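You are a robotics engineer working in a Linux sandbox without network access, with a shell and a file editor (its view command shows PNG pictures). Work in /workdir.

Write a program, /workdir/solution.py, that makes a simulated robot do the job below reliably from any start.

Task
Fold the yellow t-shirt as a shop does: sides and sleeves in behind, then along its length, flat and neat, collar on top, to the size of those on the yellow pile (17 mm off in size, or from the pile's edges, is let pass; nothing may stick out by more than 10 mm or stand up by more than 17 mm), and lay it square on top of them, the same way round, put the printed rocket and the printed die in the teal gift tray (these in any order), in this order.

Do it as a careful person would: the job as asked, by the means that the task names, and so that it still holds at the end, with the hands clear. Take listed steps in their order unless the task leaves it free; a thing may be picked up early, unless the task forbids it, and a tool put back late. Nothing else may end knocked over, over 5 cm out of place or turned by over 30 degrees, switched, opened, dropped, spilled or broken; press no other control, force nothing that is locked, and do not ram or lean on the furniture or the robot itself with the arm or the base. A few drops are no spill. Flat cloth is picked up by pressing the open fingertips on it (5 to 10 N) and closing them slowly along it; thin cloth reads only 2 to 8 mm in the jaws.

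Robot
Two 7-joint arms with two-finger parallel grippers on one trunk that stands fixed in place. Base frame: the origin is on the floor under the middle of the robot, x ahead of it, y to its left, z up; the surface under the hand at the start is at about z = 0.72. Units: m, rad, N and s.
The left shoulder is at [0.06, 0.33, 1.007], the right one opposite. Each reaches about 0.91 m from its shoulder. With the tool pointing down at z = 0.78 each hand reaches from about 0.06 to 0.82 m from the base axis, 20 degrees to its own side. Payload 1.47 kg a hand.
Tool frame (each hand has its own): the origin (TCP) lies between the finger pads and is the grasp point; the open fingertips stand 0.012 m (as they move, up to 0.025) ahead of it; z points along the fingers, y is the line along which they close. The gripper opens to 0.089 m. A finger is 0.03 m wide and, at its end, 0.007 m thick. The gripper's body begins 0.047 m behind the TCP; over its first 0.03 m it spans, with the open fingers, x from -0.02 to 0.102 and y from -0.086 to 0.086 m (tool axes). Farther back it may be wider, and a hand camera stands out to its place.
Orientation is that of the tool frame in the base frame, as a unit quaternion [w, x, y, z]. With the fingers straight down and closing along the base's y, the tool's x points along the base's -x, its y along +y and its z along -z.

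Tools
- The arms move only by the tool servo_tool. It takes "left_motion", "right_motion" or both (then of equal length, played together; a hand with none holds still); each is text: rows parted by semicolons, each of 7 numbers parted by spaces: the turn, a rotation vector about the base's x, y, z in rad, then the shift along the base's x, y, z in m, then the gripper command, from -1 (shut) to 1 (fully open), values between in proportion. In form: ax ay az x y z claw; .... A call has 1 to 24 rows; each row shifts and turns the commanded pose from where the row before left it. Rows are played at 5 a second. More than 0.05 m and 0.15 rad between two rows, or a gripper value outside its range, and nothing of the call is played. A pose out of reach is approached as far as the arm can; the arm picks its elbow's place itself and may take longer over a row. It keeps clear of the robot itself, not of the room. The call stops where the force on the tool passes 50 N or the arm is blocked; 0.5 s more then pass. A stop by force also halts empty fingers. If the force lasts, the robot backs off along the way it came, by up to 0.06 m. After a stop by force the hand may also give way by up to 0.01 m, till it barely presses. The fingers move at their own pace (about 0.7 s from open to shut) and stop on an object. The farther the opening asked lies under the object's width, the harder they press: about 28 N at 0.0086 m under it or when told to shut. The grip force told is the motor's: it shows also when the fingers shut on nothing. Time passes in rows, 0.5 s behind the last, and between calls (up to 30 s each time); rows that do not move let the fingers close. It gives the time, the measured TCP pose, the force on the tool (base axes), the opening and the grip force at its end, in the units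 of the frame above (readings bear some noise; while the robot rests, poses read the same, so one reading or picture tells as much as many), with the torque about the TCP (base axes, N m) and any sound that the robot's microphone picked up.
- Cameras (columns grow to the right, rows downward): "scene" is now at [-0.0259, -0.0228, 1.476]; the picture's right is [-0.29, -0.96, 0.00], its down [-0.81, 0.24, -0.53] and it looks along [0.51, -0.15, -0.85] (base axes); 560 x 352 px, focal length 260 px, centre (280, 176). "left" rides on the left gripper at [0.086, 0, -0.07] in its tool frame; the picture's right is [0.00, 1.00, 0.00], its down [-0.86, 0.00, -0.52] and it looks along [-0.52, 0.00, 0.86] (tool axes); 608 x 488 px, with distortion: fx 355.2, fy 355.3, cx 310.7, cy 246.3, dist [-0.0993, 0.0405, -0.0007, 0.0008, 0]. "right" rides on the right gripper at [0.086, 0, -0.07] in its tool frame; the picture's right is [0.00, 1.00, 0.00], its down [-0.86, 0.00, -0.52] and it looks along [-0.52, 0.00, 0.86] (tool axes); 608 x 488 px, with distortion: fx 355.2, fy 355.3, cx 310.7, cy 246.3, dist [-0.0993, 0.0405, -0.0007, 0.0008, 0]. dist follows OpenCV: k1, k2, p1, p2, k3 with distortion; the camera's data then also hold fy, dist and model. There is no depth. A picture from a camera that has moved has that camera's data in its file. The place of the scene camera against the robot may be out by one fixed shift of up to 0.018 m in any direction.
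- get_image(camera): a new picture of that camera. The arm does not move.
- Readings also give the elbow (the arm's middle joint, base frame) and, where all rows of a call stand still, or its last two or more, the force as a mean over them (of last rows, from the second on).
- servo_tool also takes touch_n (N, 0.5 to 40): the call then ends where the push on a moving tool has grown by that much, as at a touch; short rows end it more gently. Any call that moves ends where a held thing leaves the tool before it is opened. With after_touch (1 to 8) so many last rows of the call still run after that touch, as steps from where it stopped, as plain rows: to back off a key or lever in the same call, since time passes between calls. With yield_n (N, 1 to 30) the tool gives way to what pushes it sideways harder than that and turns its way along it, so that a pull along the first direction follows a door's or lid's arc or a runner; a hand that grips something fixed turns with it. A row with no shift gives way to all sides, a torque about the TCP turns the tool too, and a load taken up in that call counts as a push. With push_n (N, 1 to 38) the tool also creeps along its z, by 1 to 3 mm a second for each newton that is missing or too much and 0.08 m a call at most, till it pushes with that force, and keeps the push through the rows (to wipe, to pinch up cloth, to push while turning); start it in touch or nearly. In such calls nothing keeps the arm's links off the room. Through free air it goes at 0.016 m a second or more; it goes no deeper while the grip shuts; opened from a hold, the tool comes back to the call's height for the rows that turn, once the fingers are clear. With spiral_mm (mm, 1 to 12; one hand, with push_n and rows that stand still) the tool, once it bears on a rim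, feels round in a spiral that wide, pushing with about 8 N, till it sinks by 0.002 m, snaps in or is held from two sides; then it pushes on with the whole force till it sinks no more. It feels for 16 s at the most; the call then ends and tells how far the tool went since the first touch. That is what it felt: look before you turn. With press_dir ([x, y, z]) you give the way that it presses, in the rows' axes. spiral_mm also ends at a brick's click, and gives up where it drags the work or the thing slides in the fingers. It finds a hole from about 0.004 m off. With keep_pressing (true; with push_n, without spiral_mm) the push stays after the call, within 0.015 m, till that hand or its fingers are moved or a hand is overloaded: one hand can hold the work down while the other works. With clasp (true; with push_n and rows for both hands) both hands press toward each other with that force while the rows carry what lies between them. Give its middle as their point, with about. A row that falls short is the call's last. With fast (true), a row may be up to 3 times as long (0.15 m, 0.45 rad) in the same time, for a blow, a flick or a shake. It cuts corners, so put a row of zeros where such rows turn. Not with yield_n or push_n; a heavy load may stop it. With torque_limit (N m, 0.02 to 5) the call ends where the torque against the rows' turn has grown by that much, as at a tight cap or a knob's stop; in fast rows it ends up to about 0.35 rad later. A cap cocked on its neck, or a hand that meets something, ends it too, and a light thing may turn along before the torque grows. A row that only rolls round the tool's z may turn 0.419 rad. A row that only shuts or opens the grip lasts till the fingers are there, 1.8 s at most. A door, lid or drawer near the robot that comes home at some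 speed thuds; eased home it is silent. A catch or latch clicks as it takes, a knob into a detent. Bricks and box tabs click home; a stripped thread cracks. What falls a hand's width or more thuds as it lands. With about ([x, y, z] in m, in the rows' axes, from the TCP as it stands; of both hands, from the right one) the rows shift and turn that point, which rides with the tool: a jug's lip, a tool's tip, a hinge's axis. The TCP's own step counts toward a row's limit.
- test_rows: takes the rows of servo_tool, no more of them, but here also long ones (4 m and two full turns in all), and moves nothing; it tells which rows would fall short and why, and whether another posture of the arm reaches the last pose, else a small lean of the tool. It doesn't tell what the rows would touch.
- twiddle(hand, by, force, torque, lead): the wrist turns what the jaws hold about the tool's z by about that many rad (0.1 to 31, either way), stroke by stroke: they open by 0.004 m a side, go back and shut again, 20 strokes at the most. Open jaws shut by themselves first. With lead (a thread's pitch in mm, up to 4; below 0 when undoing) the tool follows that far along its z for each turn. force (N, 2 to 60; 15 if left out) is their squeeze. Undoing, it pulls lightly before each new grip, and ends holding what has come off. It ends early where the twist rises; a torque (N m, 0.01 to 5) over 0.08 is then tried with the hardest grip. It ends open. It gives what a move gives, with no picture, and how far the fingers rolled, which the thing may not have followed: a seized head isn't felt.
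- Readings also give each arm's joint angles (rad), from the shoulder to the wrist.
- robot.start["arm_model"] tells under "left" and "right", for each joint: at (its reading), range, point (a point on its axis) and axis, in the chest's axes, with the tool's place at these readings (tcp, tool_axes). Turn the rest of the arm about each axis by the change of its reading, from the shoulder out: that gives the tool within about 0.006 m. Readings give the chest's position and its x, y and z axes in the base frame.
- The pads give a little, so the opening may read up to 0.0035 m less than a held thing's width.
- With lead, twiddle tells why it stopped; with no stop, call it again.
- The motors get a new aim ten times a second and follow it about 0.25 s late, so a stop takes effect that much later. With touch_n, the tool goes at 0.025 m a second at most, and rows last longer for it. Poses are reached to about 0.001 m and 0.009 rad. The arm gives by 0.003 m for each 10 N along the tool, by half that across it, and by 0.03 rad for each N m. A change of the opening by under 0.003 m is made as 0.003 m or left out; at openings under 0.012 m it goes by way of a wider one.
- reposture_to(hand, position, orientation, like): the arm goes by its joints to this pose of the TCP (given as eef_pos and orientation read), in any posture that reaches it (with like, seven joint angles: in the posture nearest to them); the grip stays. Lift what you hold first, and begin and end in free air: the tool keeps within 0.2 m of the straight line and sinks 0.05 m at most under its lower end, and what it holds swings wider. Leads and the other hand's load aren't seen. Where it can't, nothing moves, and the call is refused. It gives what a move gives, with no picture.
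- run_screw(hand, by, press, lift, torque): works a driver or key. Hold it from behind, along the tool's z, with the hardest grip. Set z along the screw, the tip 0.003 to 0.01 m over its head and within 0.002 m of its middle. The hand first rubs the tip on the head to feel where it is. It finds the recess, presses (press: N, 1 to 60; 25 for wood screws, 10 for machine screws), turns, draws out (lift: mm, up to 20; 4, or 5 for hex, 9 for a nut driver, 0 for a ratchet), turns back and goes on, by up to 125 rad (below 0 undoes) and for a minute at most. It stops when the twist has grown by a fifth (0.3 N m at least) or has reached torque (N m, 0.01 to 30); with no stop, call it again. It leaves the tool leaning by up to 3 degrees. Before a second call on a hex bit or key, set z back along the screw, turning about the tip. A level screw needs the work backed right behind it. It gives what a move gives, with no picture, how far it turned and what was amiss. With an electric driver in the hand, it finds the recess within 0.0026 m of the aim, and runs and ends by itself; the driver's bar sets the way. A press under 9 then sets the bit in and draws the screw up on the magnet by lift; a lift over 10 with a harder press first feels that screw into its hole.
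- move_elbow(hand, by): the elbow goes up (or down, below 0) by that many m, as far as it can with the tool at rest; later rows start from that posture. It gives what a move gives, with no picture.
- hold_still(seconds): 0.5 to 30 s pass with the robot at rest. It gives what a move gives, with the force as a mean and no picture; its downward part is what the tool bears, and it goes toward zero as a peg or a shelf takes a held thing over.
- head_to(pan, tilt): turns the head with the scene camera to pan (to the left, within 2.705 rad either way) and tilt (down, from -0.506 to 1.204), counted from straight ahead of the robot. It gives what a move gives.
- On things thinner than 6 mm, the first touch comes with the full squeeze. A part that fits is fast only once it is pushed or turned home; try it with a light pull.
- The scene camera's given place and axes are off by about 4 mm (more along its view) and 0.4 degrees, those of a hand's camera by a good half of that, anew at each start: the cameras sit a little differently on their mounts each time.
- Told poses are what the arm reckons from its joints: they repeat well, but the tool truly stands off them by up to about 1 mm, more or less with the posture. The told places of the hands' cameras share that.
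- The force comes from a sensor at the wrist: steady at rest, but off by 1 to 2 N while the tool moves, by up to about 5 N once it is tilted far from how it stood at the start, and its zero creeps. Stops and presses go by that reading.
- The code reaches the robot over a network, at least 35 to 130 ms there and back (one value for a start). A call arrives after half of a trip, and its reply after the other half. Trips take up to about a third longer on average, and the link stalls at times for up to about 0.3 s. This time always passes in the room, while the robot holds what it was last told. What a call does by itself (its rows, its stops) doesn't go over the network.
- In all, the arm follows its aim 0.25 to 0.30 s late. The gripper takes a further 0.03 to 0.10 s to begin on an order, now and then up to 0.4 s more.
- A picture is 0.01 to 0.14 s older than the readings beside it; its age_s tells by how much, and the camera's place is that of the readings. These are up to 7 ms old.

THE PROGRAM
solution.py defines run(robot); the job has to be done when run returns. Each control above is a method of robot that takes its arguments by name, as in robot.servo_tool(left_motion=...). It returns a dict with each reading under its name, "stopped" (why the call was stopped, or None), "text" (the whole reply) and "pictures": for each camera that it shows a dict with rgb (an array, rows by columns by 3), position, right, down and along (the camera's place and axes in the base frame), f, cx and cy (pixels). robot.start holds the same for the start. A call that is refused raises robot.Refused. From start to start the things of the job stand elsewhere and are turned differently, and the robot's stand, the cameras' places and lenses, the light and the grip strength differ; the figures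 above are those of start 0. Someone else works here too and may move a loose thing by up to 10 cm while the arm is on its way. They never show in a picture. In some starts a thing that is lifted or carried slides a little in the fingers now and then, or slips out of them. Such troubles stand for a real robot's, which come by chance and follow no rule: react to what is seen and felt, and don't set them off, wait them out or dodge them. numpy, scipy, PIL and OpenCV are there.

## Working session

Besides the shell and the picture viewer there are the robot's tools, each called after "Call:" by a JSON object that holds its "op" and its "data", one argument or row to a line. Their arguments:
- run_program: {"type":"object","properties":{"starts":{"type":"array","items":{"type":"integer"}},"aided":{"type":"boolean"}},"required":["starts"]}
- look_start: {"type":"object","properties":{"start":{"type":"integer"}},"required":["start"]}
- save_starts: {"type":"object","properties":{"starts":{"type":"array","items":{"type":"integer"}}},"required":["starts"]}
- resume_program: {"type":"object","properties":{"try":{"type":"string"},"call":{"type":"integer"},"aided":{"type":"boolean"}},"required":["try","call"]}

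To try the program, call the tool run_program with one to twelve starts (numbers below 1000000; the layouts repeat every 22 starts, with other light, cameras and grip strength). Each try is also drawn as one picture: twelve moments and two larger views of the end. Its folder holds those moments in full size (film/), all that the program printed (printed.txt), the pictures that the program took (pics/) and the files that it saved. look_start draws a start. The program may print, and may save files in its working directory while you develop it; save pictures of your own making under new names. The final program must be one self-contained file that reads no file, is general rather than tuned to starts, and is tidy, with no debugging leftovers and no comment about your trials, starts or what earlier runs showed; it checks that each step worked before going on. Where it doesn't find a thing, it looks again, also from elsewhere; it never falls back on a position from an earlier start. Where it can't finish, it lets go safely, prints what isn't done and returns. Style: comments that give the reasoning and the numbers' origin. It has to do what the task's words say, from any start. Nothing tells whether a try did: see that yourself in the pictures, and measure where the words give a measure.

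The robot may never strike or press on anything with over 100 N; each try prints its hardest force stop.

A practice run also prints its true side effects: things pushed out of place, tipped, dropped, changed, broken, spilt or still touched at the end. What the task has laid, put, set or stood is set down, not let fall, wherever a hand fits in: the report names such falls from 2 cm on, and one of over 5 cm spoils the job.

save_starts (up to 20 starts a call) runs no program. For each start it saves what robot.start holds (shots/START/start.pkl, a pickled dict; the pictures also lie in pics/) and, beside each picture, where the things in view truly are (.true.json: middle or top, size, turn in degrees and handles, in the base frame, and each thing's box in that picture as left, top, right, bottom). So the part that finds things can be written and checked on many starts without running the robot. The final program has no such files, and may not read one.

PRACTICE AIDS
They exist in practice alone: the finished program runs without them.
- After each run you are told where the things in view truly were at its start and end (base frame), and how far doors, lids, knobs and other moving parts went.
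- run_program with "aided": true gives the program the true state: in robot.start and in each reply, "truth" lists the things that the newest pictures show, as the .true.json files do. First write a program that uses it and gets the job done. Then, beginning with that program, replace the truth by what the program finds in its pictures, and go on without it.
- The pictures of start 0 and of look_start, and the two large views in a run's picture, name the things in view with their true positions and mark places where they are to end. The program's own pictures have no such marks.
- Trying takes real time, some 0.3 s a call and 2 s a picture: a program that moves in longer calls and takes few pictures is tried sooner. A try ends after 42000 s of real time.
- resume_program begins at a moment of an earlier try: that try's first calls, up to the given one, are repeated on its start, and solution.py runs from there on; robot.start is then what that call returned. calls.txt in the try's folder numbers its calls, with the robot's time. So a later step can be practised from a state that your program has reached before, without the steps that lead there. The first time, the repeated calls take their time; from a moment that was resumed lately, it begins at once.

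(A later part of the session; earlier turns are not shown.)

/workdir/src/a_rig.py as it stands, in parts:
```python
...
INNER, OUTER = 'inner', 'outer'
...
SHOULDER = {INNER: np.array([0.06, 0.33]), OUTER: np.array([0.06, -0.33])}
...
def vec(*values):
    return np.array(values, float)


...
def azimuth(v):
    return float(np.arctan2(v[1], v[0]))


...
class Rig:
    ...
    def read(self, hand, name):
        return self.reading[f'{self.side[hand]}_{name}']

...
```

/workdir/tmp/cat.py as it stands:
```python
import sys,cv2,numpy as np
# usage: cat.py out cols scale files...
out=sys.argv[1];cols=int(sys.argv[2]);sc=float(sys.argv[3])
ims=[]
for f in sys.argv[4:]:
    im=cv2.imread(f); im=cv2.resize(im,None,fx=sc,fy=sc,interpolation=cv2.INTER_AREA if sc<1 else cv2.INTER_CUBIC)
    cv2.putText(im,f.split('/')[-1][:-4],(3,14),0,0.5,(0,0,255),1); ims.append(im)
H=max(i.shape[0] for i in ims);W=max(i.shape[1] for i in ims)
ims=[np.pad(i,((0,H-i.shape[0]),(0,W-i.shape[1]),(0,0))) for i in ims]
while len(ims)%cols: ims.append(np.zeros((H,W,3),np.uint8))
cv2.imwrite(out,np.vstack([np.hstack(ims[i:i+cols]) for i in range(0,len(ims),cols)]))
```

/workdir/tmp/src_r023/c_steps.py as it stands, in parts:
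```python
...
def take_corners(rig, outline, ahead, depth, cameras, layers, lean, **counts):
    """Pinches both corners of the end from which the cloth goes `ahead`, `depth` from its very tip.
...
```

Call:
{"op": "run_program", "data": {
  "starts": [0,1,5,7,8,11,12,13,14,15,18,19],
  "aided": true
}}

```text
start 0: the program ran to its end; ended at 320 s after 149 calls; force stops 0; side effects: none; picture: runs/024_start0/film.png
truly, at the start (base frame, m): yellow t-shirt middle [0.594, -0.193, 0.722], its own corners (two of the hem, then the upper outer ends) [[0.35, -0.046, 0.722], [0.377, -0.377, 0.722], [0.728, -0.436, 0.723], [0.689, 0.067, 0.723]], the middle of its top edge [0.796, -0.177, 0.722], 100% lying open; printed rocket middle [0.399, 0.188, 0.751], turned -85.0 degrees; teal gift tray top [0.536, 0.112, 0.724], turned -99.0 degrees; printed die middle [0.361, 0.057, 0.734], turned -140.0 degrees; teal gift tray middle [0.536, 0.112, 0.735], turned -99.0 degrees
truly, at the end (base frame, m): yellow t-shirt middle [0.594, -0.193, 0.722], its own corners (two of the hem, then the upper outer ends) [[0.35, -0.046, 0.722], [0.377, -0.377, 0.722], [0.728, -0.436, 0.723], [0.689, 0.067, 0.723]], the middle of its top edge [0.796, -0.177, 0.722], 100% lying open; printed rocket middle [0.399, 0.188, 0.751], turned -85.0 degrees; teal gift tray top [0.536, 0.112, 0.724], turned -99.0 degrees; printed die middle [0.361, 0.057, 0.734], turned -140.0 degrees; folded yellow t-shirt middle [0.497, -0.616, 0.751], turned -88.0 degrees; folded yellow t-shirt middle [0.507, -0.612, 0.73], turned -91.0 degrees

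start 1: the program ran to its end; ended at 350 s after 163 calls; force stops 0; side effects: none; picture: runs/024_start1/film.png
truly, at the start (base frame, m): yellow t-shirt middle [0.563, -0.206, 0.722], its own corners (two of the hem, then the upper outer ends) [[0.33, -0.041, 0.722], [0.333, -0.374, 0.722], [0.68, -0.457, 0.723], [0.676, 0.047, 0.723]], the middle of its top edge [0.766, -0.204, 0.722], 100% lying open; printed rocket middle [0.331, 0.102, 0.751], turned -175.0 degrees; teal gift tray top [0.494, 0.213, 0.724], turned -99.0 degrees; printed die middle [0.455, 0.04, 0.734], turned -179.0 degrees; teal gift tray middle [0.494, 0.213, 0.735], turned -99.0 degrees
truly, at the end (base frame, m): yellow t-shirt middle [0.563, -0.206, 0.722], its own corners (two of the hem, then the upper outer ends) [[0.33, -0.041, 0.722], [0.333, -0.374, 0.722], [0.68, -0.457, 0.723], [0.676, 0.047, 0.723]], the middle of its top edge [0.766, -0.204, 0.722], 100% lying open; printed rocket middle [0.331, 0.102, 0.751], turned -175.0 degrees; teal gift tray top [0.494, 0.213, 0.724], turned -99.0 degrees; printed die middle [0.455, 0.04, 0.734], turned -179.0 degrees; folded yellow t-shirt middle [0.513, -0.597, 0.751], turned -93.0 degrees

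start 5: the program ran to its end; ended at 337 s after 159 calls; force stops 0; side effects: none; picture: runs/024_start5/film.png
truly, at the start (base frame, m): yellow t-shirt middle [0.537, -0.181, 0.722], its own corners (two of the hem, then the upper outer ends) [[0.291, -0.037, 0.722], [0.322, -0.369, 0.722], [0.675, -0.422, 0.723], [0.627, 0.081, 0.723]], the middle of its top edge [0.739, -0.162, 0.722], 100% lying open; printed rocket middle [0.473, 0.209, 0.751], turned -41.0 degrees; teal gift tray top [0.662, 0.137, 0.724], turned -101.0 degrees; printed die middle [0.307, 0.114, 0.734], turned 125.0 degrees; teal gift tray middle [0.662, 0.137, 0.735], turned -101.0 degrees
truly, at the end (base frame, m): yellow t-shirt middle [0.537, -0.181, 0.722], its own corners (two of the hem, then the upper outer ends) [[0.291, -0.037, 0.722], [0.322, -0.369, 0.722], [0.675, -0.422, 0.723], [0.627, 0.081, 0.723]], the middle of its top edge [0.739, -0.162, 0.722], 100% lying open; printed rocket middle [0.473, 0.209, 0.751], turned -41.0 degrees; teal gift tray top [0.662, 0.137, 0.724], turned -101.0 degrees; printed die middle [0.307, 0.114, 0.734], turned 125.0 degrees; folded yellow t-shirt middle [0.429, -0.581, 0.751], turned -99.0 degrees; folded yellow t-shirt middle [0.439, -0.585, 0.73], turned -102.0 degrees

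start 7: the program ran to its end; ended at 336 s after 149 calls; force stops 0; side effects: none; picture: runs/024_start7/film.png
truly, at the start (base frame, m): yellow t-shirt middle [0.626, -0.239, 0.722], its own corners (two of the hem, then the upper outer ends) [[0.401, -0.064, 0.722], [0.389, -0.397, 0.722], [0.731, -0.495, 0.723], [0.75, 0.009, 0.723]], the middle of its top edge [0.829, -0.247, 0.722], 100% lying open; printed rocket middle [0.43, 0.232, 0.751], turned -167.0 degrees; teal gift tray top [0.566, 0.166, 0.724], turned -90.0 degrees; printed die middle [0.397, 0.003, 0.734], turned 22.0 degrees; teal gift tray middle [0.566, 0.166, 0.735], turned -90.0 degrees
truly, at the end (base frame, m): yellow t-shirt middle [0.626, -0.239, 0.722], its own corners (two of the hem, then the upper outer ends) [[0.401, -0.064, 0.722], [0.389, -0.397, 0.722], [0.731, -0.495, 0.723], [0.75, 0.009, 0.723]], the middle of its top edge [0.829, -0.247, 0.722], 100% lying open; printed rocket middle [0.43, 0.232, 0.751], turned -167.0 degrees; teal gift tray top [0.566, 0.166, 0.724], turned -90.0 degrees; printed die middle [0.397, 0.003, 0.734], turned 22.0 degrees; folded yellow t-shirt middle [0.647, -0.65, 0.751], turned -111.0 degrees; folded yellow t-shirt middle [0.657, -0.647, 0.73], turned -113.0 degrees

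start 8: the program ran to its end; ended at 345 s after 159 calls; force stops 0; side effects: none; picture: runs/024_start8/film.png
truly, at the start (base frame, m): yellow t-shirt middle [0.53, -0.197, 0.722], its own corners (two of the hem, then the upper outer ends) [[0.296, -0.034, 0.722], [0.302, -0.367, 0.722], [0.649, -0.447, 0.723], [0.64, 0.058, 0.723]], the middle of its top edge [0.733, -0.193, 0.722], 100% lying open; printed rocket middle [0.318, 0.176, 0.751], turned -70.0 degrees; teal gift tray top [0.574, 0.207, 0.724], turned -32.0 degrees; printed die middle [0.459, 0.081, 0.734], turned -177.0 degrees; teal gift tray middle [0.574, 0.207, 0.735], turned -32.0 degrees
truly, at the end (base frame, m): yellow t-shirt middle [0.53, -0.197, 0.722], its own corners (two of the hem, then the upper outer ends) [[0.296, -0.034, 0.722], [0.302, -0.367, 0.722], [0.649, -0.447, 0.723], [0.64, 0.058, 0.723]], the middle of its top edge [0.733, -0.193, 0.722], 100% lying open; printed rocket middle [0.318, 0.176, 0.751], turned -70.0 degrees; teal gift tray top [0.574, 0.207, 0.724], turned -32.0 degrees; printed die middle [0.459, 0.081, 0.734], turned -177.0 degrees; folded yellow t-shirt middle [0.526, -0.617, 0.751], turned -114.0 degrees; folded yellow t-shirt middle [0.535, -0.613, 0.73], turned -117.0 degrees

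start 11: the program ran to its end; ended at 340 s after 155 calls; force stops 0; side effects: none; picture: runs/024_start11/film.png
truly, at the start (base frame, m): yellow t-shirt middle [0.546, -0.2, 0.722], its own corners (two of the hem, then the upper outer ends) [[0.315, -0.033, 0.722], [0.315, -0.366, 0.722], [0.661, -0.452, 0.723], [0.661, 0.053, 0.723]], the middle of its top edge [0.749, -0.2, 0.722], 100% lying open; printed rocket middle [0.312, 0.064, 0.751], turned -137.0 degrees; teal gift tray top [0.603, 0.189, 0.724], turned -111.0 degrees; printed die middle [0.424, 0.038, 0.734], turned 105.0 degrees; teal gift tray middle [0.603, 0.189, 0.735], turned -111.0 degrees
truly, at the end (base frame, m): yellow t-shirt middle [0.546, -0.2, 0.722], its own corners (two of the hem, then the upper outer ends) [[0.315, -0.033, 0.722], [0.315, -0.366, 0.722], [0.661, -0.452, 0.723], [0.661, 0.053, 0.723]], the middle of its top edge [0.749, -0.2, 0.722], 100% lying open; printed rocket middle [0.312, 0.064, 0.751], turned -137.0 degrees; teal gift tray top [0.603, 0.189, 0.724], turned -111.0 degrees; printed die middle [0.424, 0.038, 0.734], turned 105.0 degrees; folded yellow t-shirt middle [0.629, -0.604, 0.751], turned -118.0 degrees; folded yellow t-shirt middle [0.638, -0.601, 0.73], turned -121.0 degrees

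start 12: the program ran to its end; ended at 329 s after 146 calls; force stops 0; side effects: none; picture: runs/024_start12/film.png
truly, at the start (base frame, m): yellow t-shirt middle [0.56, -0.203, 0.722], its own corners (two of the hem, then the upper outer ends) [[0.328, -0.038, 0.722], [0.33, -0.37, 0.722], [0.676, -0.454, 0.723], [0.673, 0.05, 0.723]], the middle of its top edge [0.763, -0.202, 0.722], 100% lying open; printed rocket middle [0.335, 0.222, 0.751], turned -73.0 degrees; teal gift tray top [0.562, 0.192, 0.724], turned -11.0 degrees; printed die middle [0.322, 0.041, 0.734], turned -133.0 degrees; teal gift tray middle [0.562, 0.192, 0.735], turned -11.0 degrees
truly, at the end (base frame, m): yellow t-shirt middle [0.56, -0.203, 0.722], its own corners (two of the hem, then the upper outer ends) [[0.328, -0.038, 0.722], [0.33, -0.37, 0.722], [0.676, -0.454, 0.723], [0.673, 0.05, 0.723]], the middle of its top edge [0.763, -0.202, 0.722], 100% lying open; printed rocket middle [0.335, 0.222, 0.751], turned -73.0 degrees; teal gift tray top [0.562, 0.192, 0.724], turned -11.0 degrees; printed die middle [0.322, 0.041, 0.734], turned -133.0 degrees; folded yellow t-shirt middle [0.469, -0.629, 0.751], turned -101.0 degrees; folded yellow t-shirt middle [0.479, -0.631, 0.73], turned -103.0 degrees

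start 13: the program ran to its end; ended at 333 s after 153 calls; force stops 0; side effects: none; picture: runs/024_start13/film.png
truly, at the start (base frame, m): yellow t-shirt middle [0.529, -0.202, 0.722], its own corners (two of the hem, then the upper outer ends) [[0.299, -0.033, 0.722], [0.296, -0.366, 0.722], [0.642, -0.455, 0.723], [0.646, 0.05, 0.723]], the middle of its top edge [0.732, -0.204, 0.722], 100% lying open; printed rocket middle [0.312, 0.079, 0.751], turned -13.0 degrees; teal gift tray top [0.597, 0.21, 0.724], turned -115.0 degrees; printed die middle [0.392, 0.127, 0.734], turned -139.0 degrees; teal gift tray middle [0.597, 0.21, 0.735], turned -115.0 degrees
truly, at the end (base frame, m): yellow t-shirt middle [0.529, -0.202, 0.722], its own corners (two of the hem, then the upper outer ends) [[0.299, -0.033, 0.722], [0.296, -0.366, 0.722], [0.642, -0.455, 0.723], [0.646, 0.05, 0.723]], the middle of its top edge [0.732, -0.204, 0.722], 100% lying open; printed rocket middle [0.312, 0.079, 0.751], turned -13.0 degrees; teal gift tray top [0.597, 0.21, 0.724], turned -115.0 degrees; printed die middle [0.392, 0.127, 0.734], turned -139.0 degrees; folded yellow t-shirt middle [0.507, -0.587, 0.751], turned -96.0 degrees; folded yellow t-shirt middle [0.517, -0.59, 0.73], turned -98.0 degrees

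start 14: the program ran to its end; ended at 296 s after 132 calls; force stops 0; side effects: none; picture: runs/024_start14/film.png
truly, at the start (base frame, m): yellow t-shirt middle [0.464, -0.149, 0.722], its own corners (two of the hem, then the upper outer ends) [[0.233, 0.018, 0.722], [0.232, -0.315, 0.722], [0.578, -0.401, 0.723], [0.58, 0.103, 0.723]], the middle of its top edge [0.667, -0.149, 0.722], 100% lying open; printed rocket middle [0.407, 0.195, 0.751], turned -94.0 degrees; teal gift tray top [0.554, 0.191, 0.724], turned -96.0 degrees; printed die middle [0.303, 0.084, 0.734], turned 93.0 degrees; teal gift tray middle [0.554, 0.191, 0.735], turned -96.0 degrees
truly, at the end (base frame, m): yellow t-shirt middle [0.464, -0.149, 0.722], its own corners (two of the hem, then the upper outer ends) [[0.233, 0.018, 0.722], [0.232, -0.315, 0.722], [0.578, -0.401, 0.723], [0.58, 0.103, 0.723]], the middle of its top edge [0.667, -0.149, 0.722], 100% lying open; printed rocket middle [0.407, 0.195, 0.751], turned -94.0 degrees; teal gift tray top [0.554, 0.191, 0.724], turned -96.0 degrees; printed die middle [0.303, 0.084, 0.734], turned 93.0 degrees; folded yellow t-shirt middle [0.572, -0.584, 0.751], turned -96.0 degrees; folded yellow t-shirt middle [0.582, -0.586, 0.73], turned -98.0 degrees; teal gift tray middle [0.554, 0.191, 0.735], turned -96.0 degrees

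start 15: the program ran to its end; ended at 305 s after 135 calls; force stops 0; side effects: none; picture: runs/024_start15/film.png
truly, at the start (base frame, m): yellow t-shirt middle [0.561, -0.203, 0.722], its own corners (two of the hem, then the upper outer ends) [[0.328, -0.038, 0.722], [0.331, -0.371, 0.722], [0.678, -0.454, 0.723], [0.674, 0.05, 0.723]], the middle of its top edge [0.764, -0.201, 0.722], 100% lying open; printed rocket middle [0.349, 0.229, 0.751], turned -115.0 degrees; teal gift tray top [0.654, 0.193, 0.724], turned -121.0 degrees; printed die middle [0.375, 0.08, 0.734], turned 12.0 degrees; teal gift tray middle [0.654, 0.193, 0.735], turned -121.0 degrees
truly, at the end (base frame, m): yellow t-shirt middle [0.561, -0.203, 0.722], its own corners (two of the hem, then the upper outer ends) [[0.328, -0.038, 0.722], [0.331, -0.371, 0.722], [0.678, -0.454, 0.723], [0.674, 0.05, 0.723]], the middle of its top edge [0.764, -0.201, 0.722], 100% lying open; printed rocket middle [0.349, 0.229, 0.751], turned -115.0 degrees; teal gift tray top [0.654, 0.193, 0.724], turned -121.0 degrees; printed die middle [0.375, 0.08, 0.734], turned 12.0 degrees; folded yellow t-shirt middle [0.533, -0.604, 0.751], turned -64.0 degrees; folded yellow t-shirt middle [0.54, -0.598, 0.73], turned -67.0 degrees

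start 18: the program ran to its end; ended at 298 s after 132 calls; force stops 0; side effects: none; picture: runs/024_start18/film.png
truly, at the start (base frame, m): yellow t-shirt middle [0.496, -0.15, 0.722], its own corners (two of the hem, then the upper outer ends) [[0.265, 0.017, 0.722], [0.265, -0.316, 0.722], [0.611, -0.402, 0.723], [0.611, 0.103, 0.723]], the middle of its top edge [0.699, -0.15, 0.722], 100% lying open; printed rocket middle [0.262, 0.197, 0.751], turned 175.0 degrees; teal gift tray top [0.453, 0.156, 0.724], turned -103.0 degrees; printed die middle [0.341, 0.052, 0.734], turned -80.0 degrees; teal gift tray middle [0.453, 0.156, 0.735], turned -103.0 degrees
truly, at the end (base frame, m): yellow t-shirt middle [0.496, -0.15, 0.722], its own corners (two of the hem, then the upper outer ends) [[0.265, 0.017, 0.722], [0.265, -0.316, 0.722], [0.611, -0.402, 0.723], [0.611, 0.103, 0.723]], the middle of its top edge [0.699, -0.15, 0.722], 100% lying open; printed rocket middle [0.262, 0.197, 0.751], turned 175.0 degrees; teal gift tray top [0.453, 0.156, 0.724], turned -103.0 degrees; printed die middle [0.341, 0.052, 0.734], turned -80.0 degrees; folded yellow t-shirt middle [0.472, -0.544, 0.751], turned -87.0 degrees; folded yellow t-shirt middle [0.482, -0.538, 0.73], turned -90.0 degrees; teal gift tray middle [0.453, 0.156, 0.735], turned -103.0 degrees

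start 19: the program ran to its end; ended at 296 s after 129 calls; force stops 0; side effects: none; picture: runs/024_start19/film.png
truly, at the start (base frame, m): yellow t-shirt middle [0.55, -0.247, 0.722], its own corners (two of the hem, then the upper outer ends) [[0.319, -0.08, 0.722], [0.318, -0.413, 0.722], [0.665, -0.499, 0.723], [0.665, 0.005, 0.723]], the middle of its top edge [0.753, -0.247, 0.722], 100% lying open; printed rocket middle [0.404, 0.224, 0.751], turned -169.0 degrees; teal gift tray top [0.703, 0.107, 0.724], turned -124.0 degrees; printed die middle [0.571, 0.123, 0.734], turned 48.0 degrees; teal gift tray middle [0.703, 0.107, 0.735], turned -124.0 degrees
truly, at the end (base frame, m): yellow t-shirt middle [0.55, -0.247, 0.722], its own corners (two of the hem, then the upper outer ends) [[0.319, -0.08, 0.722], [0.318, -0.413, 0.722], [0.665, -0.499, 0.723], [0.665, 0.005, 0.723]], the middle of its top edge [0.753, -0.247, 0.722], 100% lying open; printed rocket middle [0.404, 0.224, 0.751], turned -169.0 degrees; teal gift tray top [0.703, 0.107, 0.724], turned -124.0 degrees; printed die middle [0.571, 0.123, 0.734], turned 48.0 degrees; folded yellow t-shirt middle [0.639, -0.671, 0.751], turned -84.0 degrees; folded yellow t-shirt middle [0.651, -0.662, 0.73], turned -87.0 degrees; teal gift tray middle [0.703, 0.107, 0.735], turned -124.0 degrees
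```

```bash
cd /workdir; grep -h "^RES" runs/024_start*/log.txt | sort -k2,2n -k3,3n -k4,4nr -k5,5n -k6,6n | awk '{k=$2" "$3" "$4" "$5; s=""; for(i=6;i<=NF;i++) s=s" "$i; a[k]=a[k]" |"s; if(!(k in o)){o[k]=++n; K[n]=k}} END{for(i=1;i<=n;i++) print K[i], a[K[i]]}'
```

```text
-1 0.41 -0.36 4  | -0.7 q-0.8,-0.1 r:..... FAIL an arm cannot get where it is | 0 q-0.4,-0.1 | 0.7 q0.4,-0.1
-1 0.41 -0.36 11  | -0.7 q-0.9,-0.1 r:... | 0 q-0.3,-0.1 | 0.7 q0.4,-0.1
-1 0.41 -0.36 18  | -0.7 q-0.9,-0.0 r:..... FAIL an arm cannot get where it is | 0 q-0.3,-0.0 | 0.7 q0.4,-0.0
-1 0.41 -0.36 25  | -0.7 q-0.8,-0.0 | 0 q-0.1,-0.0 | 0.7 q0.4,-0.0
-1 0.41 -0.39 4  | -0.7 q-1.0,-0.1 r:.. | 0 q-0.4,-0.1 | 0.7 q0.4,-0.1
-1 0.41 -0.39 11  | -0.7 q-0.9,-0.0 r:... | 0 q-0.3,-0.0 | 0.7 q0.3,-0.0
-1 0.41 -0.39 18  | -0.7 q-0.9,-0.0 | 0 q-0.3,-0.0 | 0.7 q0.3,-0.0
-1 0.41 -0.39 25  | -0.7 q-0.8,0.0 r:... | 0 q-0.2,0.0 | 0.7 q0.3,0.0
-1 0.41 -0.42 4  | -0.7 q-1.0,-0.0 r:.. | 0 q-0.5,-0.0 | 0.7 q0.2,-0.0
-1 0.41 -0.42 11  | -0.7 q-0.9,0.0 r:..... FAIL an arm cannot get where it is | 0 q-0.5,0.0 | 0.7 q0.2,0.0
-1 0.41 -0.42 18  | -0.7 q-0.9,0.0 r:..... FAIL an arm cannot get where it is | 0 q-0.4,0.0 r:..... FAIL an arm cannot get where it is | 0.7 q0.2,0.0
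-1 0.41 -0.42 25  | -0.7 q-0.9,0.1 r:.. | 0 q-0.2,0.0 r:B.... FAIL an arm cannot get where it is | 0.7 q0.3,0.1 r:..... FAIL an arm cannot get where it is
-1 0.41 -0.45 4  | -0.7 q-1.0,0.0 r:..... FAIL an arm cannot get where it is | 0 q-0.5,0.0 | 0.7 q0.2,0.0
-1 0.41 -0.45 11  | -0.7 q-1.0,0.1 | 0 q-0.4,0.1 r:..... FAIL an arm cannot get where it is | 0.7 q0.2,0.1
-1 0.41 -0.45 18  | -0.7 q-0.9,0.1 r:..... FAIL an arm cannot get where it is | 0 q-0.5,0.1 r:B.... FAIL an arm cannot get where it is | 0.7 q0.2,0.1
-1 0.41 -0.45 25  | -0.7 q-0.9,0.1 2:..... FAIL an arm cannot get where it is | 0 q-0.3,0.1 r:.B... FAIL an arm cannot get where it is | 0.7 q0.2,0.1 r:..... FAIL an arm cannot get where it is
-1 0.43 -0.36 4  | -0.7 q-0.9,-0.0 | 0 q-0.4,-0.0 | 0.7 q0.3,-0.0
-1 0.43 -0.36 11  | -0.7 q-0.9,0.0 r:.. | 0 q-0.3,0.0 | 0.7 q0.3,0.0
-1 0.43 -0.36 18  | -0.7 q-0.8,0.0 r:..... FAIL an arm cannot get where it is | 0 q-0.3,0.0 | 0.7 q0.4,0.0
-1 0.43 -0.36 25  | -0.7 q-0.8,0.1 | 0 q-0.3,0.1 | 0.7 q0.3,0.1
-1 0.43 -0.39 4  | -0.7 q-0.9,0.0 r:..... FAIL an arm cannot get where it is | 0 q-0.4,-0.0 | 0.7 q0.2,0.0
-1 0.43 -0.39 11  | -0.7 q-0.9,0.0 r:..... FAIL an arm cannot get where it is | 0 q-0.3,0.0 | 0.7 q0.3,0.0
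-1 0.43 -0.39 18  | -0.7 q-0.8,0.1 | 0 q-0.4,0.1 | 0.7 q0.3,0.1
-1 0.43 -0.39 25  | -0.7 q-0.8,0.1 r:... | 0 q-0.3,0.1 | 0.7 q0.3,0.1
-1 0.43 -0.42 4  | -0.7 q-1.0,0.0 r:.. | 0 q-0.4,0.0 | 0.7 q0.2,0.1
-1 0.43 -0.42 11  | -0.7 q-0.9,0.1 r:..... FAIL an arm cannot get where it is | 0 q-0.4,0.1 | 0.7 q0.2,0.1
-1 0.43 -0.42 18  | -0.7 q-0.9,0.1 | 0 q-0.3,0.1 | 0.7 q0.3,0.1
-1 0.43 -0.42 25  | -0.7 q-0.9,0.1 r:..... FAIL an arm cannot get where it is | 0 q-0.4,0.1 r:BB.BB FAIL an arm cannot get where it is | 0.7 q0.3,0.1
-1 0.43 -0.45 4  | -0.7 q-1.0,0.1 r:..... FAIL an arm cannot get where it is | 0 q-0.5,0.1 | 0.7 q0.2,0.1
-1 0.43 -0.45 11  | -0.7 q-1.0,0.1 r:..... FAIL an arm cannot get where it is | 0 q-0.5,0.1 r:B. | 0.7 q0.2,0.1
-1 0.43 -0.45 18  | -0.7 q-1.0,0.1 r:..... FAIL an arm cannot get where it is | 0 q-0.4,0.1 r:BB.BB FAIL an arm cannot get where it is | 0.7 q0.2,0.2
-1 0.43 -0.45 25  | -0.7 q-0.9,0.2 r:..... FAIL an arm cannot get where it is | 0 q-0.4,0.1 | 0.7 q0.2,0.2
-1 0.45 -0.36 4  | -0.7 q-0.9,0.0 | 0 q-0.3,0.0 | 0.7 q0.3,0.0
-1 0.45 -0.36 11  | -0.7 q-0.8,0.1 | 0 q-0.2,0.1 | 0.7 q0.4,0.1
-1 0.45 -0.36 18  | -0.7 q-0.8,0.1 | 0 q-0.2,0.1 | 0.7 q0.4,0.1
-1 0.45 -0.36 25  | -0.7 q-0.8,0.1 r:..... FAIL an arm cannot get where it is | 0 q-0.2,0.1 | 0.7 q0.3,0.1
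-1 0.45 -0.39 4  | -0.7 q-0.9,0.1 | 0 q-0.4,0.1 | 0.7 q0.2,0.1
-1 0.45 -0.39 11  | -0.7 q-0.9,0.1 | 0 q-0.4,0.1 | 0.7 q0.2,0.1
-1 0.45 -0.39 18  | -0.7 q-0.8,0.1 r:.. | 0 q-0.3,0.1 | 0.7 q0.3,0.1
-1 0.45 -0.39 25  | -0.7 q-0.8,0.2 r:..... FAIL an arm cannot get where it is | 0 q-0.3,0.1 | 0.7 q0.3,0.2
-1 0.45 -0.42 4  | -0.7 q-0.9,0.1 | 0 q-0.4,0.1 | 0.7 q0.1,0.1
-1 0.45 -0.42 11  | -0.7 q-0.9,0.1 r:..... FAIL an arm cannot get where it is | 0 q-0.4,0.1 | 0.7 q0.3,0.2
-1 0.45 -0.42 18  | -0.7 q-0.8,0.2 r:B.... FAIL an arm cannot get where it is | 0 q-0.3,0.1 | 0.7 q0.3,0.2
-1 0.45 -0.42 25  | -0.7 q-0.9,0.2 r:..BBB FAIL an arm cannot get where it is | 0 q-0.3,0.2 | 0.7 q0.3,0.2
-1 0.45 -0.45 4  | -0.7 q-1.0,0.2 | 0 q-0.5,0.1 | 0.7 q0.1,0.2
-1 0.45 -0.45 11  | -0.7 q-1.0,0.2 r:..... FAIL an arm cannot get where it is | 0 q-0.5,0.2 | 0.7 q0.2,0.2
-1 0.45 -0.45 18  | -0.7 q-0.9,0.2 r:..... FAIL an arm cannot get where it is | 0 q-0.4,0.2 | 0.7 q0.2,0.2
-1 0.45 -0.45 25  | -0.7 q-0.9,0.2 r:.. | 0 q-0.4,0.2 | 0.7 q0.2,0.3
1 0.41 -0.36 11  | -0.7 q-0.7,-0.3 | 0 q-0.2,-0.3 | 0.7 q0.4,-0.4
1 0.41 -0.36 18  | -0.7 q-0.7,-0.3 | 0 q-0.2,-0.2 | 0.7 q0.4,-0.3
1 0.41 -0.36 25  | -0.7 q-0.8,-0.2 | 0 q-0.2,-0.2 | 0.7 q0.4,-0.3
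1 0.41 -0.4 11  | -0.7 q-0.8,-0.2 | 0 q-0.3,-0.2 | 0.7 q0.3,-0.3
1 0.41 -0.4 18  | -0.7 q-0.9,-0.2 | 0 q-0.3,-0.2 | 0.7 q0.3,-0.3
1 0.41 -0.4 25  | -0.7 q-0.9,-0.1 | 0 q-0.3,-0.1 | 0.7 q0.3,-0.2
1 0.41 -0.435 11  | -0.7 q-1.0,-0.2 | 0 q-0.4,-0.2 | 0.7 q0.2,-0.2
1 0.41 -0.435 18  | -0.7 q-1.0,-0.1 | 0 q-0.4,-0.1 | 0.7 q0.2,-0.2
1 0.41 -0.435 25  | -0.7 q-1.0,-0.1 | 0 q-0.4,-0.1 | 0.7 q0.2,-0.1
1 0.41 -0.465 11  | -0.7 q-1.0,-0.1 | 0 q-0.5,-0.1 | 0.7 q0.2,-0.2
1 0.41 -0.465 18  | -0.7 q-1.1,-0.1 | 0 q-0.5,-0.1 | 0.7 q0.1,-0.1
1 0.41 -0.465 25  | -0.7 q-1.0,-0.0 | 0 q-0.5,-0.0 | 0.7 q0.1,-0.0
1 0.44 -0.36 11  | -0.7 q-0.7,-0.2 | 0 q-0.1,-0.2 | 0.7 q0.4,-0.3
1 0.44 -0.36 18  | -0.7 q-0.8,-0.2 | 0 q-0.2,-0.2 | 0.7 q0.4,-0.2
1 0.44 -0.36 25  | -0.7 q-0.8,-0.1 | 0 q-0.2,-0.1 | 0.7 q0.4,-0.1
1 0.44 -0.4 11  | -0.7 q-0.8,-0.1 | 0 q-0.3,-0.1 | 0.7 q0.4,-0.2
1 0.44 -0.4 18  | -0.7 q-0.9,-0.1 | 0 q-0.3,-0.1 | 0.7 q0.3,-0.1
1 0.44 -0.4 25  | -0.7 q-0.9,-0.1 | 0 q-0.3,-0.1 | 0.7 q0.3,-0.1
1 0.44 -0.435 11  | -0.7 q-0.9,-0.1 | 0 q-0.3,-0.1 | 0.7 q0.3,-0.1
1 0.44 -0.435 18  | -0.7 q-1.0,-0.0 | 0 q-0.4,-0.0 | 0.7 q0.2,-0.1
1 0.44 -0.435 25  | -0.7 q-1.0,0.0 | 0 q-0.4,0.0 | 0.7 q0.2,0.0
1 0.44 -0.465 11  | -0.7 q-1.0,-0.0 | 0 q-0.4,-0.0 | 0.7 q0.2,-0.0
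1 0.44 -0.465 18  | -0.7 q-1.0,0.0 | 0 q-0.4,0.0 | 0.7 q0.1,0.0
1 0.44 -0.465 25  | -0.7 q-1.0,0.1 | 0 q-0.5,0.0 | 0.7 q0.2,0.1
```

```bash
cd /workdir; python3 - <<'EOF'
import re,glob
for key in ('RES -1 0.41 -0.36 4 -0.7','RES -1 0.45 -0.42 11 -0.7','RES -1 0.41 -0.42 18 0 ','RES -1 0.41 -0.42 25 0.7','RES -1 0.41 -0.42 18 0.7'):
  for f in glob.glob('runs/024_start*/log.txt'):
    L=open(f).read().split('\n')
    for k,l in enumerate(L):
        if l.startswith(key):
            j=k-1
            while 'REPOSTURE' not in L[j]: j-=1
            seg=[x for x in L[j:k+1]]
            print('\n'.join(re.sub(r' F=.*? o=',' o=',re.sub(r' T=.*','',x))[:130] for x in (seg[7:16]+seg[-4:]))); print()
EOF
python3 - <<'EOF'
import re,glob
exec(open('/workdir/src/a_rig.py').read())
for f in sorted(glob.glob('/workdir/runs/02[013]_*/log.txt')):
    st=int(f.split('start')[1].split('/')[0])
    L=open(f).read().split('\n'); out=[]; last=None
    for k,l in enumerate(L[:-2]):
        if 'lay_on_pile' in l and ' n=' in l:
            for j in (1,2):
                if L[k+j].startswith('      o') and (j==1 or L[k+1].startswith('      i')):
                    p=vec(*map(float,re.search(r'\[(.*?)\]',L[k+j]).group(1).split())); q=vec(*map(float,re.search(r'q=(.*?) T',L[k+j]).group(1).split()))
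                    name=l.split()[-2].split('lay_on_pile')[-1].split('.')[-1][:3]
                    if name!=last or name=='car': out.append('%s %.1f'%(name,q[0]-azimuth(p[:2]-SHOULDER[OUTER])))
                    last=name
    if st%22 in (2,3,4,6,9,10,16,17,20): print(st,' '.join(out))
EOF
```

```text
 17.4   49 servo n=9
      i [ 0.353 -0.288  0.063  1.643  0.312 -0.131] o=0.0 q=1.5 0.8 -0.3 1.5 -0.0 0.6 -0.2
      o [ 0.363 -0.439  0.063 -4.639  0.25   0.181] o=0.0 q=-0.7 -0.2 0.3 2.9 0.8 0.5 0.4
 19.7   56 let_go.servo n=6
      i [ 0.295 -0.292  0.065  1.641  0.31  -0.133] o=0.0501 q=1.6 0.7 -0.4 1.6 -0.0 0.6 -0.2
      o [ 0.291 -0.445  0.067 -4.642  0.074  0.271] o=0.0501 q=-0.7 -0.3 0.1 2.9 0.4 0.8 0.5
   TEXT ['left hand out of reach, approached as far as the arm can: row 6 (row 6: the arm would meet the other arm; short by 0.011
 20.5   58 let_go.servo n=1
      i [ 0.294 -0.292  0.065  1.643  0.312 -0.131] o=0.0501 q=1.6 0.7 -0.4 1.6 -0.0 0.6 -0.2
      i [ 0.294 -0.292  0.065  1.644  0.311 -0.132] o=0.0501 q=1.6 0.7 -0.4 1.6 -0.0 0.6 -0.2
      o [ 0.292 -0.444  0.068 -4.642  0.074  0.279] o=0.0501 q=-0.7 -0.3 0.1 2.9 0.4 0.8 0.5
   TEXT ['left hand out of reach, approached as far as the arm can: row 1 (row 1: the arm would meet the other arm; short by 0.013
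RES -1 0.41 -0.36 4 -0.7 q-0.8,-0.1 r:..... FAIL an arm cannot get where it is 

290.7  871 servo n=9
      i [ 0.387 -0.353  0.062  1.765  0.328 -0.085] o=0.0 q=1.3 1.1 -0.2 0.9 -0.1 1.0 -0.1
      o [ 0.415 -0.504  0.063 -4.52   0.266  0.2  ] o=0.0 q=-1.0 0.0 0.5 2.6 0.7 0.5 0.2
294.3  882 let_go.servo n=6
      i [ 0.325 -0.365  0.064  1.765  0.328 -0.085] o=0.0504 q=1.0 1.2 0.7 0.9 -1.1 1.2 0.3
      o [ 0.343 -0.518  0.067 -4.521  0.266  0.2  ] o=0.05 q=-1.2 -0.2 0.5 2.7 0.7 0.6 0.0
   TEXT ['left hand out of reach, approached as far as the arm can: row 6 (row 6: the arm would meet the other arm; short by 0.01 
295.1  884 let_go.servo n=1
      i [ 0.325 -0.365  0.064  1.765  0.328 -0.085] o=0.0504 q=1.0 1.2 0.7 0.9 -1.1 1.2 0.3
      i [ 0.325 -0.365  0.064  1.765  0.328 -0.085] o=0.0504 q=1.0 1.2 0.7 0.9 -1.1 1.2 0.3
      o [ 0.342 -0.518  0.067 -4.523  0.267  0.207] o=0.05 q=-1.2 -0.2 0.4 2.7 0.7 0.6 0.0
   TEXT ['left hand out of reach, approached as far as the arm can: row 1 (row 1: the arm would meet the other arm; short by 0.012
RES -1 0.45 -0.42 11 -0.7 q-0.9,0.1 r:..... FAIL an arm cannot get where it is 

260.1  768 servo n=9
      i [ 0.338 -0.363  0.062  1.878  0.334 -0.05 ] o=0.0 q=1.3 1.1 -0.1 0.9 -0.2 1.0 0.1
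      o [ 0.385 -0.508  0.062 -4.394  0.235  0.236] o=0.0 q=-0.5 -0.0 -0.1 2.6 0.6 0.6 0.1
263.2  776 let_go.servo n=6
      i [ 0.28  -0.382  0.065  1.885  0.337 -0.063] o=0.0499 q=1.0 1.3 1.0 0.8 -1.3 1.4 0.5
      o [ 0.316 -0.53   0.066 -4.394  0.238  0.237] o=0.0499 q=-0.5 -0.2 -0.4 2.7 0.5 0.6 -0.0
   TEXT ['left hand out of reach, approached as far as the arm can: row 6 (row 6: the arm would meet the other arm; short by 0.011
264.1  779 let_go.servo n=1
      i [ 0.277 -0.382  0.065  1.885  0.338 -0.064] o=0.0499 q=1.0 1.3 1.0 0.8 -1.3 1.4 0.5
      i [ 0.276 -0.383  0.066  1.885  0.338 -0.064] o=0.0499 q=1.0 1.3 1.0 0.8 -1.3 1.4 0.5
      o [ 0.316 -0.53   0.067 -4.401  0.246  0.231] o=0.0499 q=-0.5 -0.2 -0.4 2.7 0.5 0.6 -0.0
   TEXT ['left hand out of reach, approached as far as the arm can: row 1 (row 1: the arm would meet the other arm; short by 0.008
RES -1 0.41 -0.42 18 0 q-0.4,0.0 r:..... FAIL an arm cannot get where it is 

      o [ 0.514 -0.455  0.183 -4.275  0.074  0.198] o=0.0 q=0.3 0.1 -0.6 2.1 0.3 1.0 0.6
   TEXT ['stops so far: 1']
342.9 1013 servo n=9
      i [ 0.331 -0.373  0.061  2.005  0.37  -0.079] o=0.0 q=1.4 1.1 -0.2 0.9 -0.2 1.0 0.3
      o [ 0.395 -0.512  0.062 -4.275  0.214  0.262] o=0.0 q=0.1 0.0 -0.7 2.6 0.6 0.6 -0.0
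   TEXT ['stops so far: 1']
344.7 1019 let_go.servo n=6
      i [ 0.284 -0.396  0.064  2.009  0.381 -0.118] o=0.0496 q=1.4 1.1 -0.2 0.9 -0.2 1.0 0.4
      o [ 0.329 -0.541  0.066 -4.274  0.21   0.262] o=0.0496 q=0.1 -0.1 -0.9 2.6 0.4 0.7 -0.0
      i [ 0.284 -0.396  0.064  2.009  0.381 -0.118] o=0.0496 q=1.4 1.1 -0.2 0.9 -0.2 1.0 0.4
      o [ 0.33  -0.541  0.066 -4.276  0.21   0.262] o=0.0496 q=0.1 -0.1 -0.9 2.6 0.4 0.7 -0.0
   TEXT ['left hand out of reach, approached as far as the arm can: row 1 (row 1: the arm would meet the other arm; short by 0.02 
RES -1 0.41 -0.42 25 0.7 q0.3,0.1 r:..... FAIL an arm cannot get where it is 

282.6  834 servo n=9
      i [ 0.338 -0.363  0.062  1.886  0.33  -0.051] o=0.0 q=1.4 1.1 -0.2 0.9 -0.2 1.0 0.1
      o [ 0.385 -0.507  0.062 -4.394  0.24   0.233] o=0.0 q=0.1 -0.0 -0.8 2.6 0.6 0.6 0.1
285.7  842 let_go.servo n=6
      i [ 0.269 -0.386  0.066  1.888  0.336 -0.064] o=0.0499 q=1.3 1.1 0.1 0.8 -0.4 1.1 0.3
      o [ 0.316 -0.531  0.067 -4.394  0.243  0.233] o=0.0505 q=-0.0 -0.2 -0.9 2.8 0.3 0.6 0.1
RES -1 0.41 -0.42 18 0.7 q0.2,0.0
285.7  842 let_go.servo n=6
      i [ 0.269 -0.386  0.066  1.888  0.336 -0.064] o=0.0499 q=1.3 1.1 0.1 0.8 -0.4 1.1 0.3
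      o [ 0.316 -0.531  0.067 -4.394  0.243  0.233] o=0.0505 q=-0.0 -0.2 -0.9 2.8 0.3 0.6 0.1
RES -1 0.41 -0.42 18 0.7 q0.2,0.0

201 tra -0.1 hov 0.1 pin 0.1 car -0.1 car -0.0 car -0.0 car 0.2 let -0.0 ris -0.0
202 tra -0.2 hov -0.3 pin -0.2 car -0.4 car -0.2 car -0.2 car -0.0 let -0.2 ris -0.2
207 tra -0.2 hov 0.0 pin 0.0 car -0.1 car -0.0 car 0.0 car 0.1 let 0.1 ris 0.0
208 tra -0.4 hov -0.6 pin -0.5 car -0.8 car -0.6 car -0.6 car -0.4 let -0.2 ris -0.2
214 tra -1.2 hov -0.0 pin 0.1 car -0.1 car -0.1 car -0.1 car -0.1 let -0.0 ris -0.1
218 tra -0.3 hov -0.1 pin -0.1 car -0.2 car -0.2 car -0.2 car 0.0 let -0.1 ris -0.1
222 tra -0.2 hov -0.2 pin -0.2 car -0.2 car -0.2 car -0.3 car -0.1 let -0.2 ris -0.2
223 tra -0.1 hov -0.0 pin -0.0 car -0.1 car -0.1 car -0.1 car 0.1 let -0.0 ris -0.1
224 tra -0.3 hov -0.4 pin -0.3 car -0.5 car -0.4 car -0.4 car -0.3 let -0.1 ris -0.2
226 tra -0.9 hov -2.0 pin -2.2 car -2.3 car -2.2 car -2.0 car -2.1 let -2.4 ris -2.5
229 tra -0.3 hov -0.0 pin -0.0 car -0.2 car -0.2 car -0.1 car -0.0 let 0.2 ris 0.1
230 tra -0.4 hov -0.8 pin -0.6 car -1.0 car -0.7 car -0.8 car -0.6 let 0.2 ris 0.1
236 tra -0.6 hov -0.3 pin -0.3 car -0.4 car -0.4 car -0.5 car -0.4 let 0.1 ris 0.1
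240 tra -0.3 hov -0.2 pin -0.2 car -0.4 car -0.3 car -0.2 car -0.2 let -0.3 ris -0.3
237 tra -0.7 hov -0.4 pin -0.3 car -0.5 car -0.6 car -0.5 car -0.4
246 tra -0.2 hov -0.2 pin -0.2 car -0.4 car -0.2 car -0.2 car -0.1 let 0.3 ris 0.2
251 tra -0.4 hov -0.1 pin -0.1 car -0.3 car -0.2 car -0.1 car -0.1 let 0.7 ris 0.5
```

```bash
cd /workdir; python3 - <<'EOF'
import re,glob
for f in sorted(glob.glob('/workdir/runs/0*/log.txt')):
    r=int(f.split('/')[-2][:3])
    if r not in (19,20,21,23): continue
    st=int(f.split('start')[1].split('/')[0])
    L=open(f).read().split('\n'); out=[]
    for k,l in enumerate(L[:-3]):
        if 'lay_on_pile.take_corners.pinch n=7' in l:
            o=lambda x: re.search(r'o=([\d.]+)',x).group(1)
            nxt=[x for x in L[k+2:k+6] if x.startswith('      ')][0]
            out.append('%s%.1f>%.1f'%(L[k+1].strip()[0],float(o(L[k+1]))*1e3,float(o(nxt))*1e3))
        if 'lay_on_pile.let_go n' in l:
            pv=[x for x in L[k-5:k] if x.startswith('      ')][-2:]
            out.append('end '+' '.join('%.1f'%(float(o(x))*1e3) for x in pv))
    print(r,st,'N' if st%22 in (2,3,4,6,9,10,16,17,20) else 'F',*out)
EOF
python3 tmp/cat.py tmp/o.png 3 1 runs/023_start233/p13*.png runs/023_start233/p18*.png runs/023_start233/p20*.png; grep "LOG see_pile" runs/023_start233/log.txt
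```

```text
19 134 N i8.7>8.7 o8.7>8.5 end 8.5 8.0
19 137 F i8.8>8.0 o7.2>6.8 end 8.0 6.8
19 141 N i7.3>6.7 o7.6>7.3 end 6.7 7.3
19 145 F i8.4>8.1 o7.6>7.3 end 7.6 7.3
19 150 F i8.5>7.6 o6.5>6.5 end 7.6 6.5
19 154 F i10.8>6.5 o5.9>5.7
19 160 N i7.6>7.2 o6.8>6.5 end 7.2 6.5
19 173 F i8.5>7.9 o7.6>7.2 end 7.6 7.2
19 175 F i7.7>6.7 o6.4>6.1 end 6.4 6.1
19 188 F i8.2>7.5 o7.5>7.5 end 7.5 7.1
19 190 F i8.8>8.0 o6.7>6.5 end 7.5 6.5
19 193 N i7.2>6.4 o6.8>6.8 end 6.4 6.4
20 198 F i8.7>8.1 o8.7>8.4 end 8.1 8.1
20 199 F i9.7>8.4 o8.1>7.3 end 8.4 7.3
20 201 N i8.5>7.8 o8.5>8.1 end 7.8 8.1
20 202 N i8.4>8.4 o6.7>6.4 end 8.1 6.4
20 205 F i8.3>8.0 o8.3>8.0 end 8.0 7.7
20 206 F i13.2>8.3 o5.6>4.0 o4.0>4.0 o4.3>4.3 end 8.3 4.0
20 207 N i9.2>9.2 o6.5>6.0 end 8.9 6.0
20 208 N i5.6>5.6 o6.8>6.5 end 5.2 5.9
20 209 F i8.3>8.0 o7.7>6.5 end 8.0 6.5
20 213 F i14.4>8.4 o8.0>7.6 end 8.4 7.2
20 214 N i9.0>8.2 o9.4>9.0 end 7.4 8.6
20 218 N i8.4>7.3 o7.3>7.3 end 7.3 6.6
21 220 F i12.2>8.0 o8.0>7.6 end 7.6 7.2
21 222 N i7.1>6.4 o7.6>6.9 end 6.4 6.9
21 223 N i7.3>6.8 o8.1>8.1 end 6.8 8.1
21 224 N i8.3>8.1 o9.1>8.8 end 8.1 8.3
21 225 F
21 226 N i7.6>6.5 o7.6>7.2 end 6.5 6.7
21 227 F
21 228 F i8.4>7.7 o7.7>7.3 end 7.7 7.3
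21 229 N i7.1>6.5 o7.1>6.8 end 6.5 6.8
21 230 N i7.3>6.8 o6.8>6.4 end 6.8 6.4
21 236 N i8.9>8.3 o8.3>7.9 end 7.9 7.6
21 240 N i7.5>6.8 o6.4>6.4 end 6.8 6.0
23 221 F i8.7>8.1 o7.1>6.5 end 8.1 6.8
23 231 F i8.4>8.1 o8.1>7.7 end 8.1 7.7
23 232 F i8.4>8.0 o8.4>8.0 end 8.0 7.6
23 233 F i7.9>7.6 o5.6>4.3 o4.3>4.0 o4.0>3.6 end 7.6 2.3
23 234 F i8.7>7.5 o6.7>6.4 end 7.5 6.4
23 237 N i7.6>7.2 o7.2>7.2
23 239 F i8.4>8.0 o5.2>4.8 o4.0>4.0 o6.0>6.0 end 8.0 5.2
23 241 F i9.2>8.5 o7.6>7.2 end 8.5 7.2
23 246 N i7.3>6.7 o7.3>7.3 end 6.5 6.7
23 247 F i8.4>8.1 o6.8>6.5 end 8.1 6.5
23 249 F i8.4>8.0 o8.4>7.6 end 8.0 7.6
23 251 N i7.9>7.3 o8.3>7.9 end 7.3 7.6
LOG see_pile Pile([ 0.508 -0.587] -4.8 0.218 0.179 [ 0.491 -0.582])
LOG see_pile Pile([ 0.509 -0.586] -4.5 0.218 0.179 [ 0.492 -0.581])
LOG see_pile Pile([ 0.431 -0.589] 0.8 0.216 0.180 [ 0.415 -0.587])
LOG see_pile Pile([ 0.404 -0.35 ] 14.8 0.217 0.178 [ 0.387 -0.351])
LOG see_pile Pile([ 0.412 -0.339] 7.5 0.229 0.195 [ 0.404 -0.349])
LOG see_pile Pile([ 0.412 -0.338] 7.7 0.230 0.196 [ 0.4   -0.349])
LOG see_pile Pile([ 0.412 -0.338] 7.8 0.229 0.196 [ 0.399 -0.349])
LOG see_pile Pile([ 0.418 -0.562] -5.7 0.227 0.198 [ 0.402 -0.57 ])
LOG see_pile Pile([ 0.51  -0.575] -8.3 0.229 0.199 [ 0.493 -0.584])
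LOG see_pile Pile([ 0.508 -0.582] -7.4 0.228 0.196 [ 0.492 -0.589])
```

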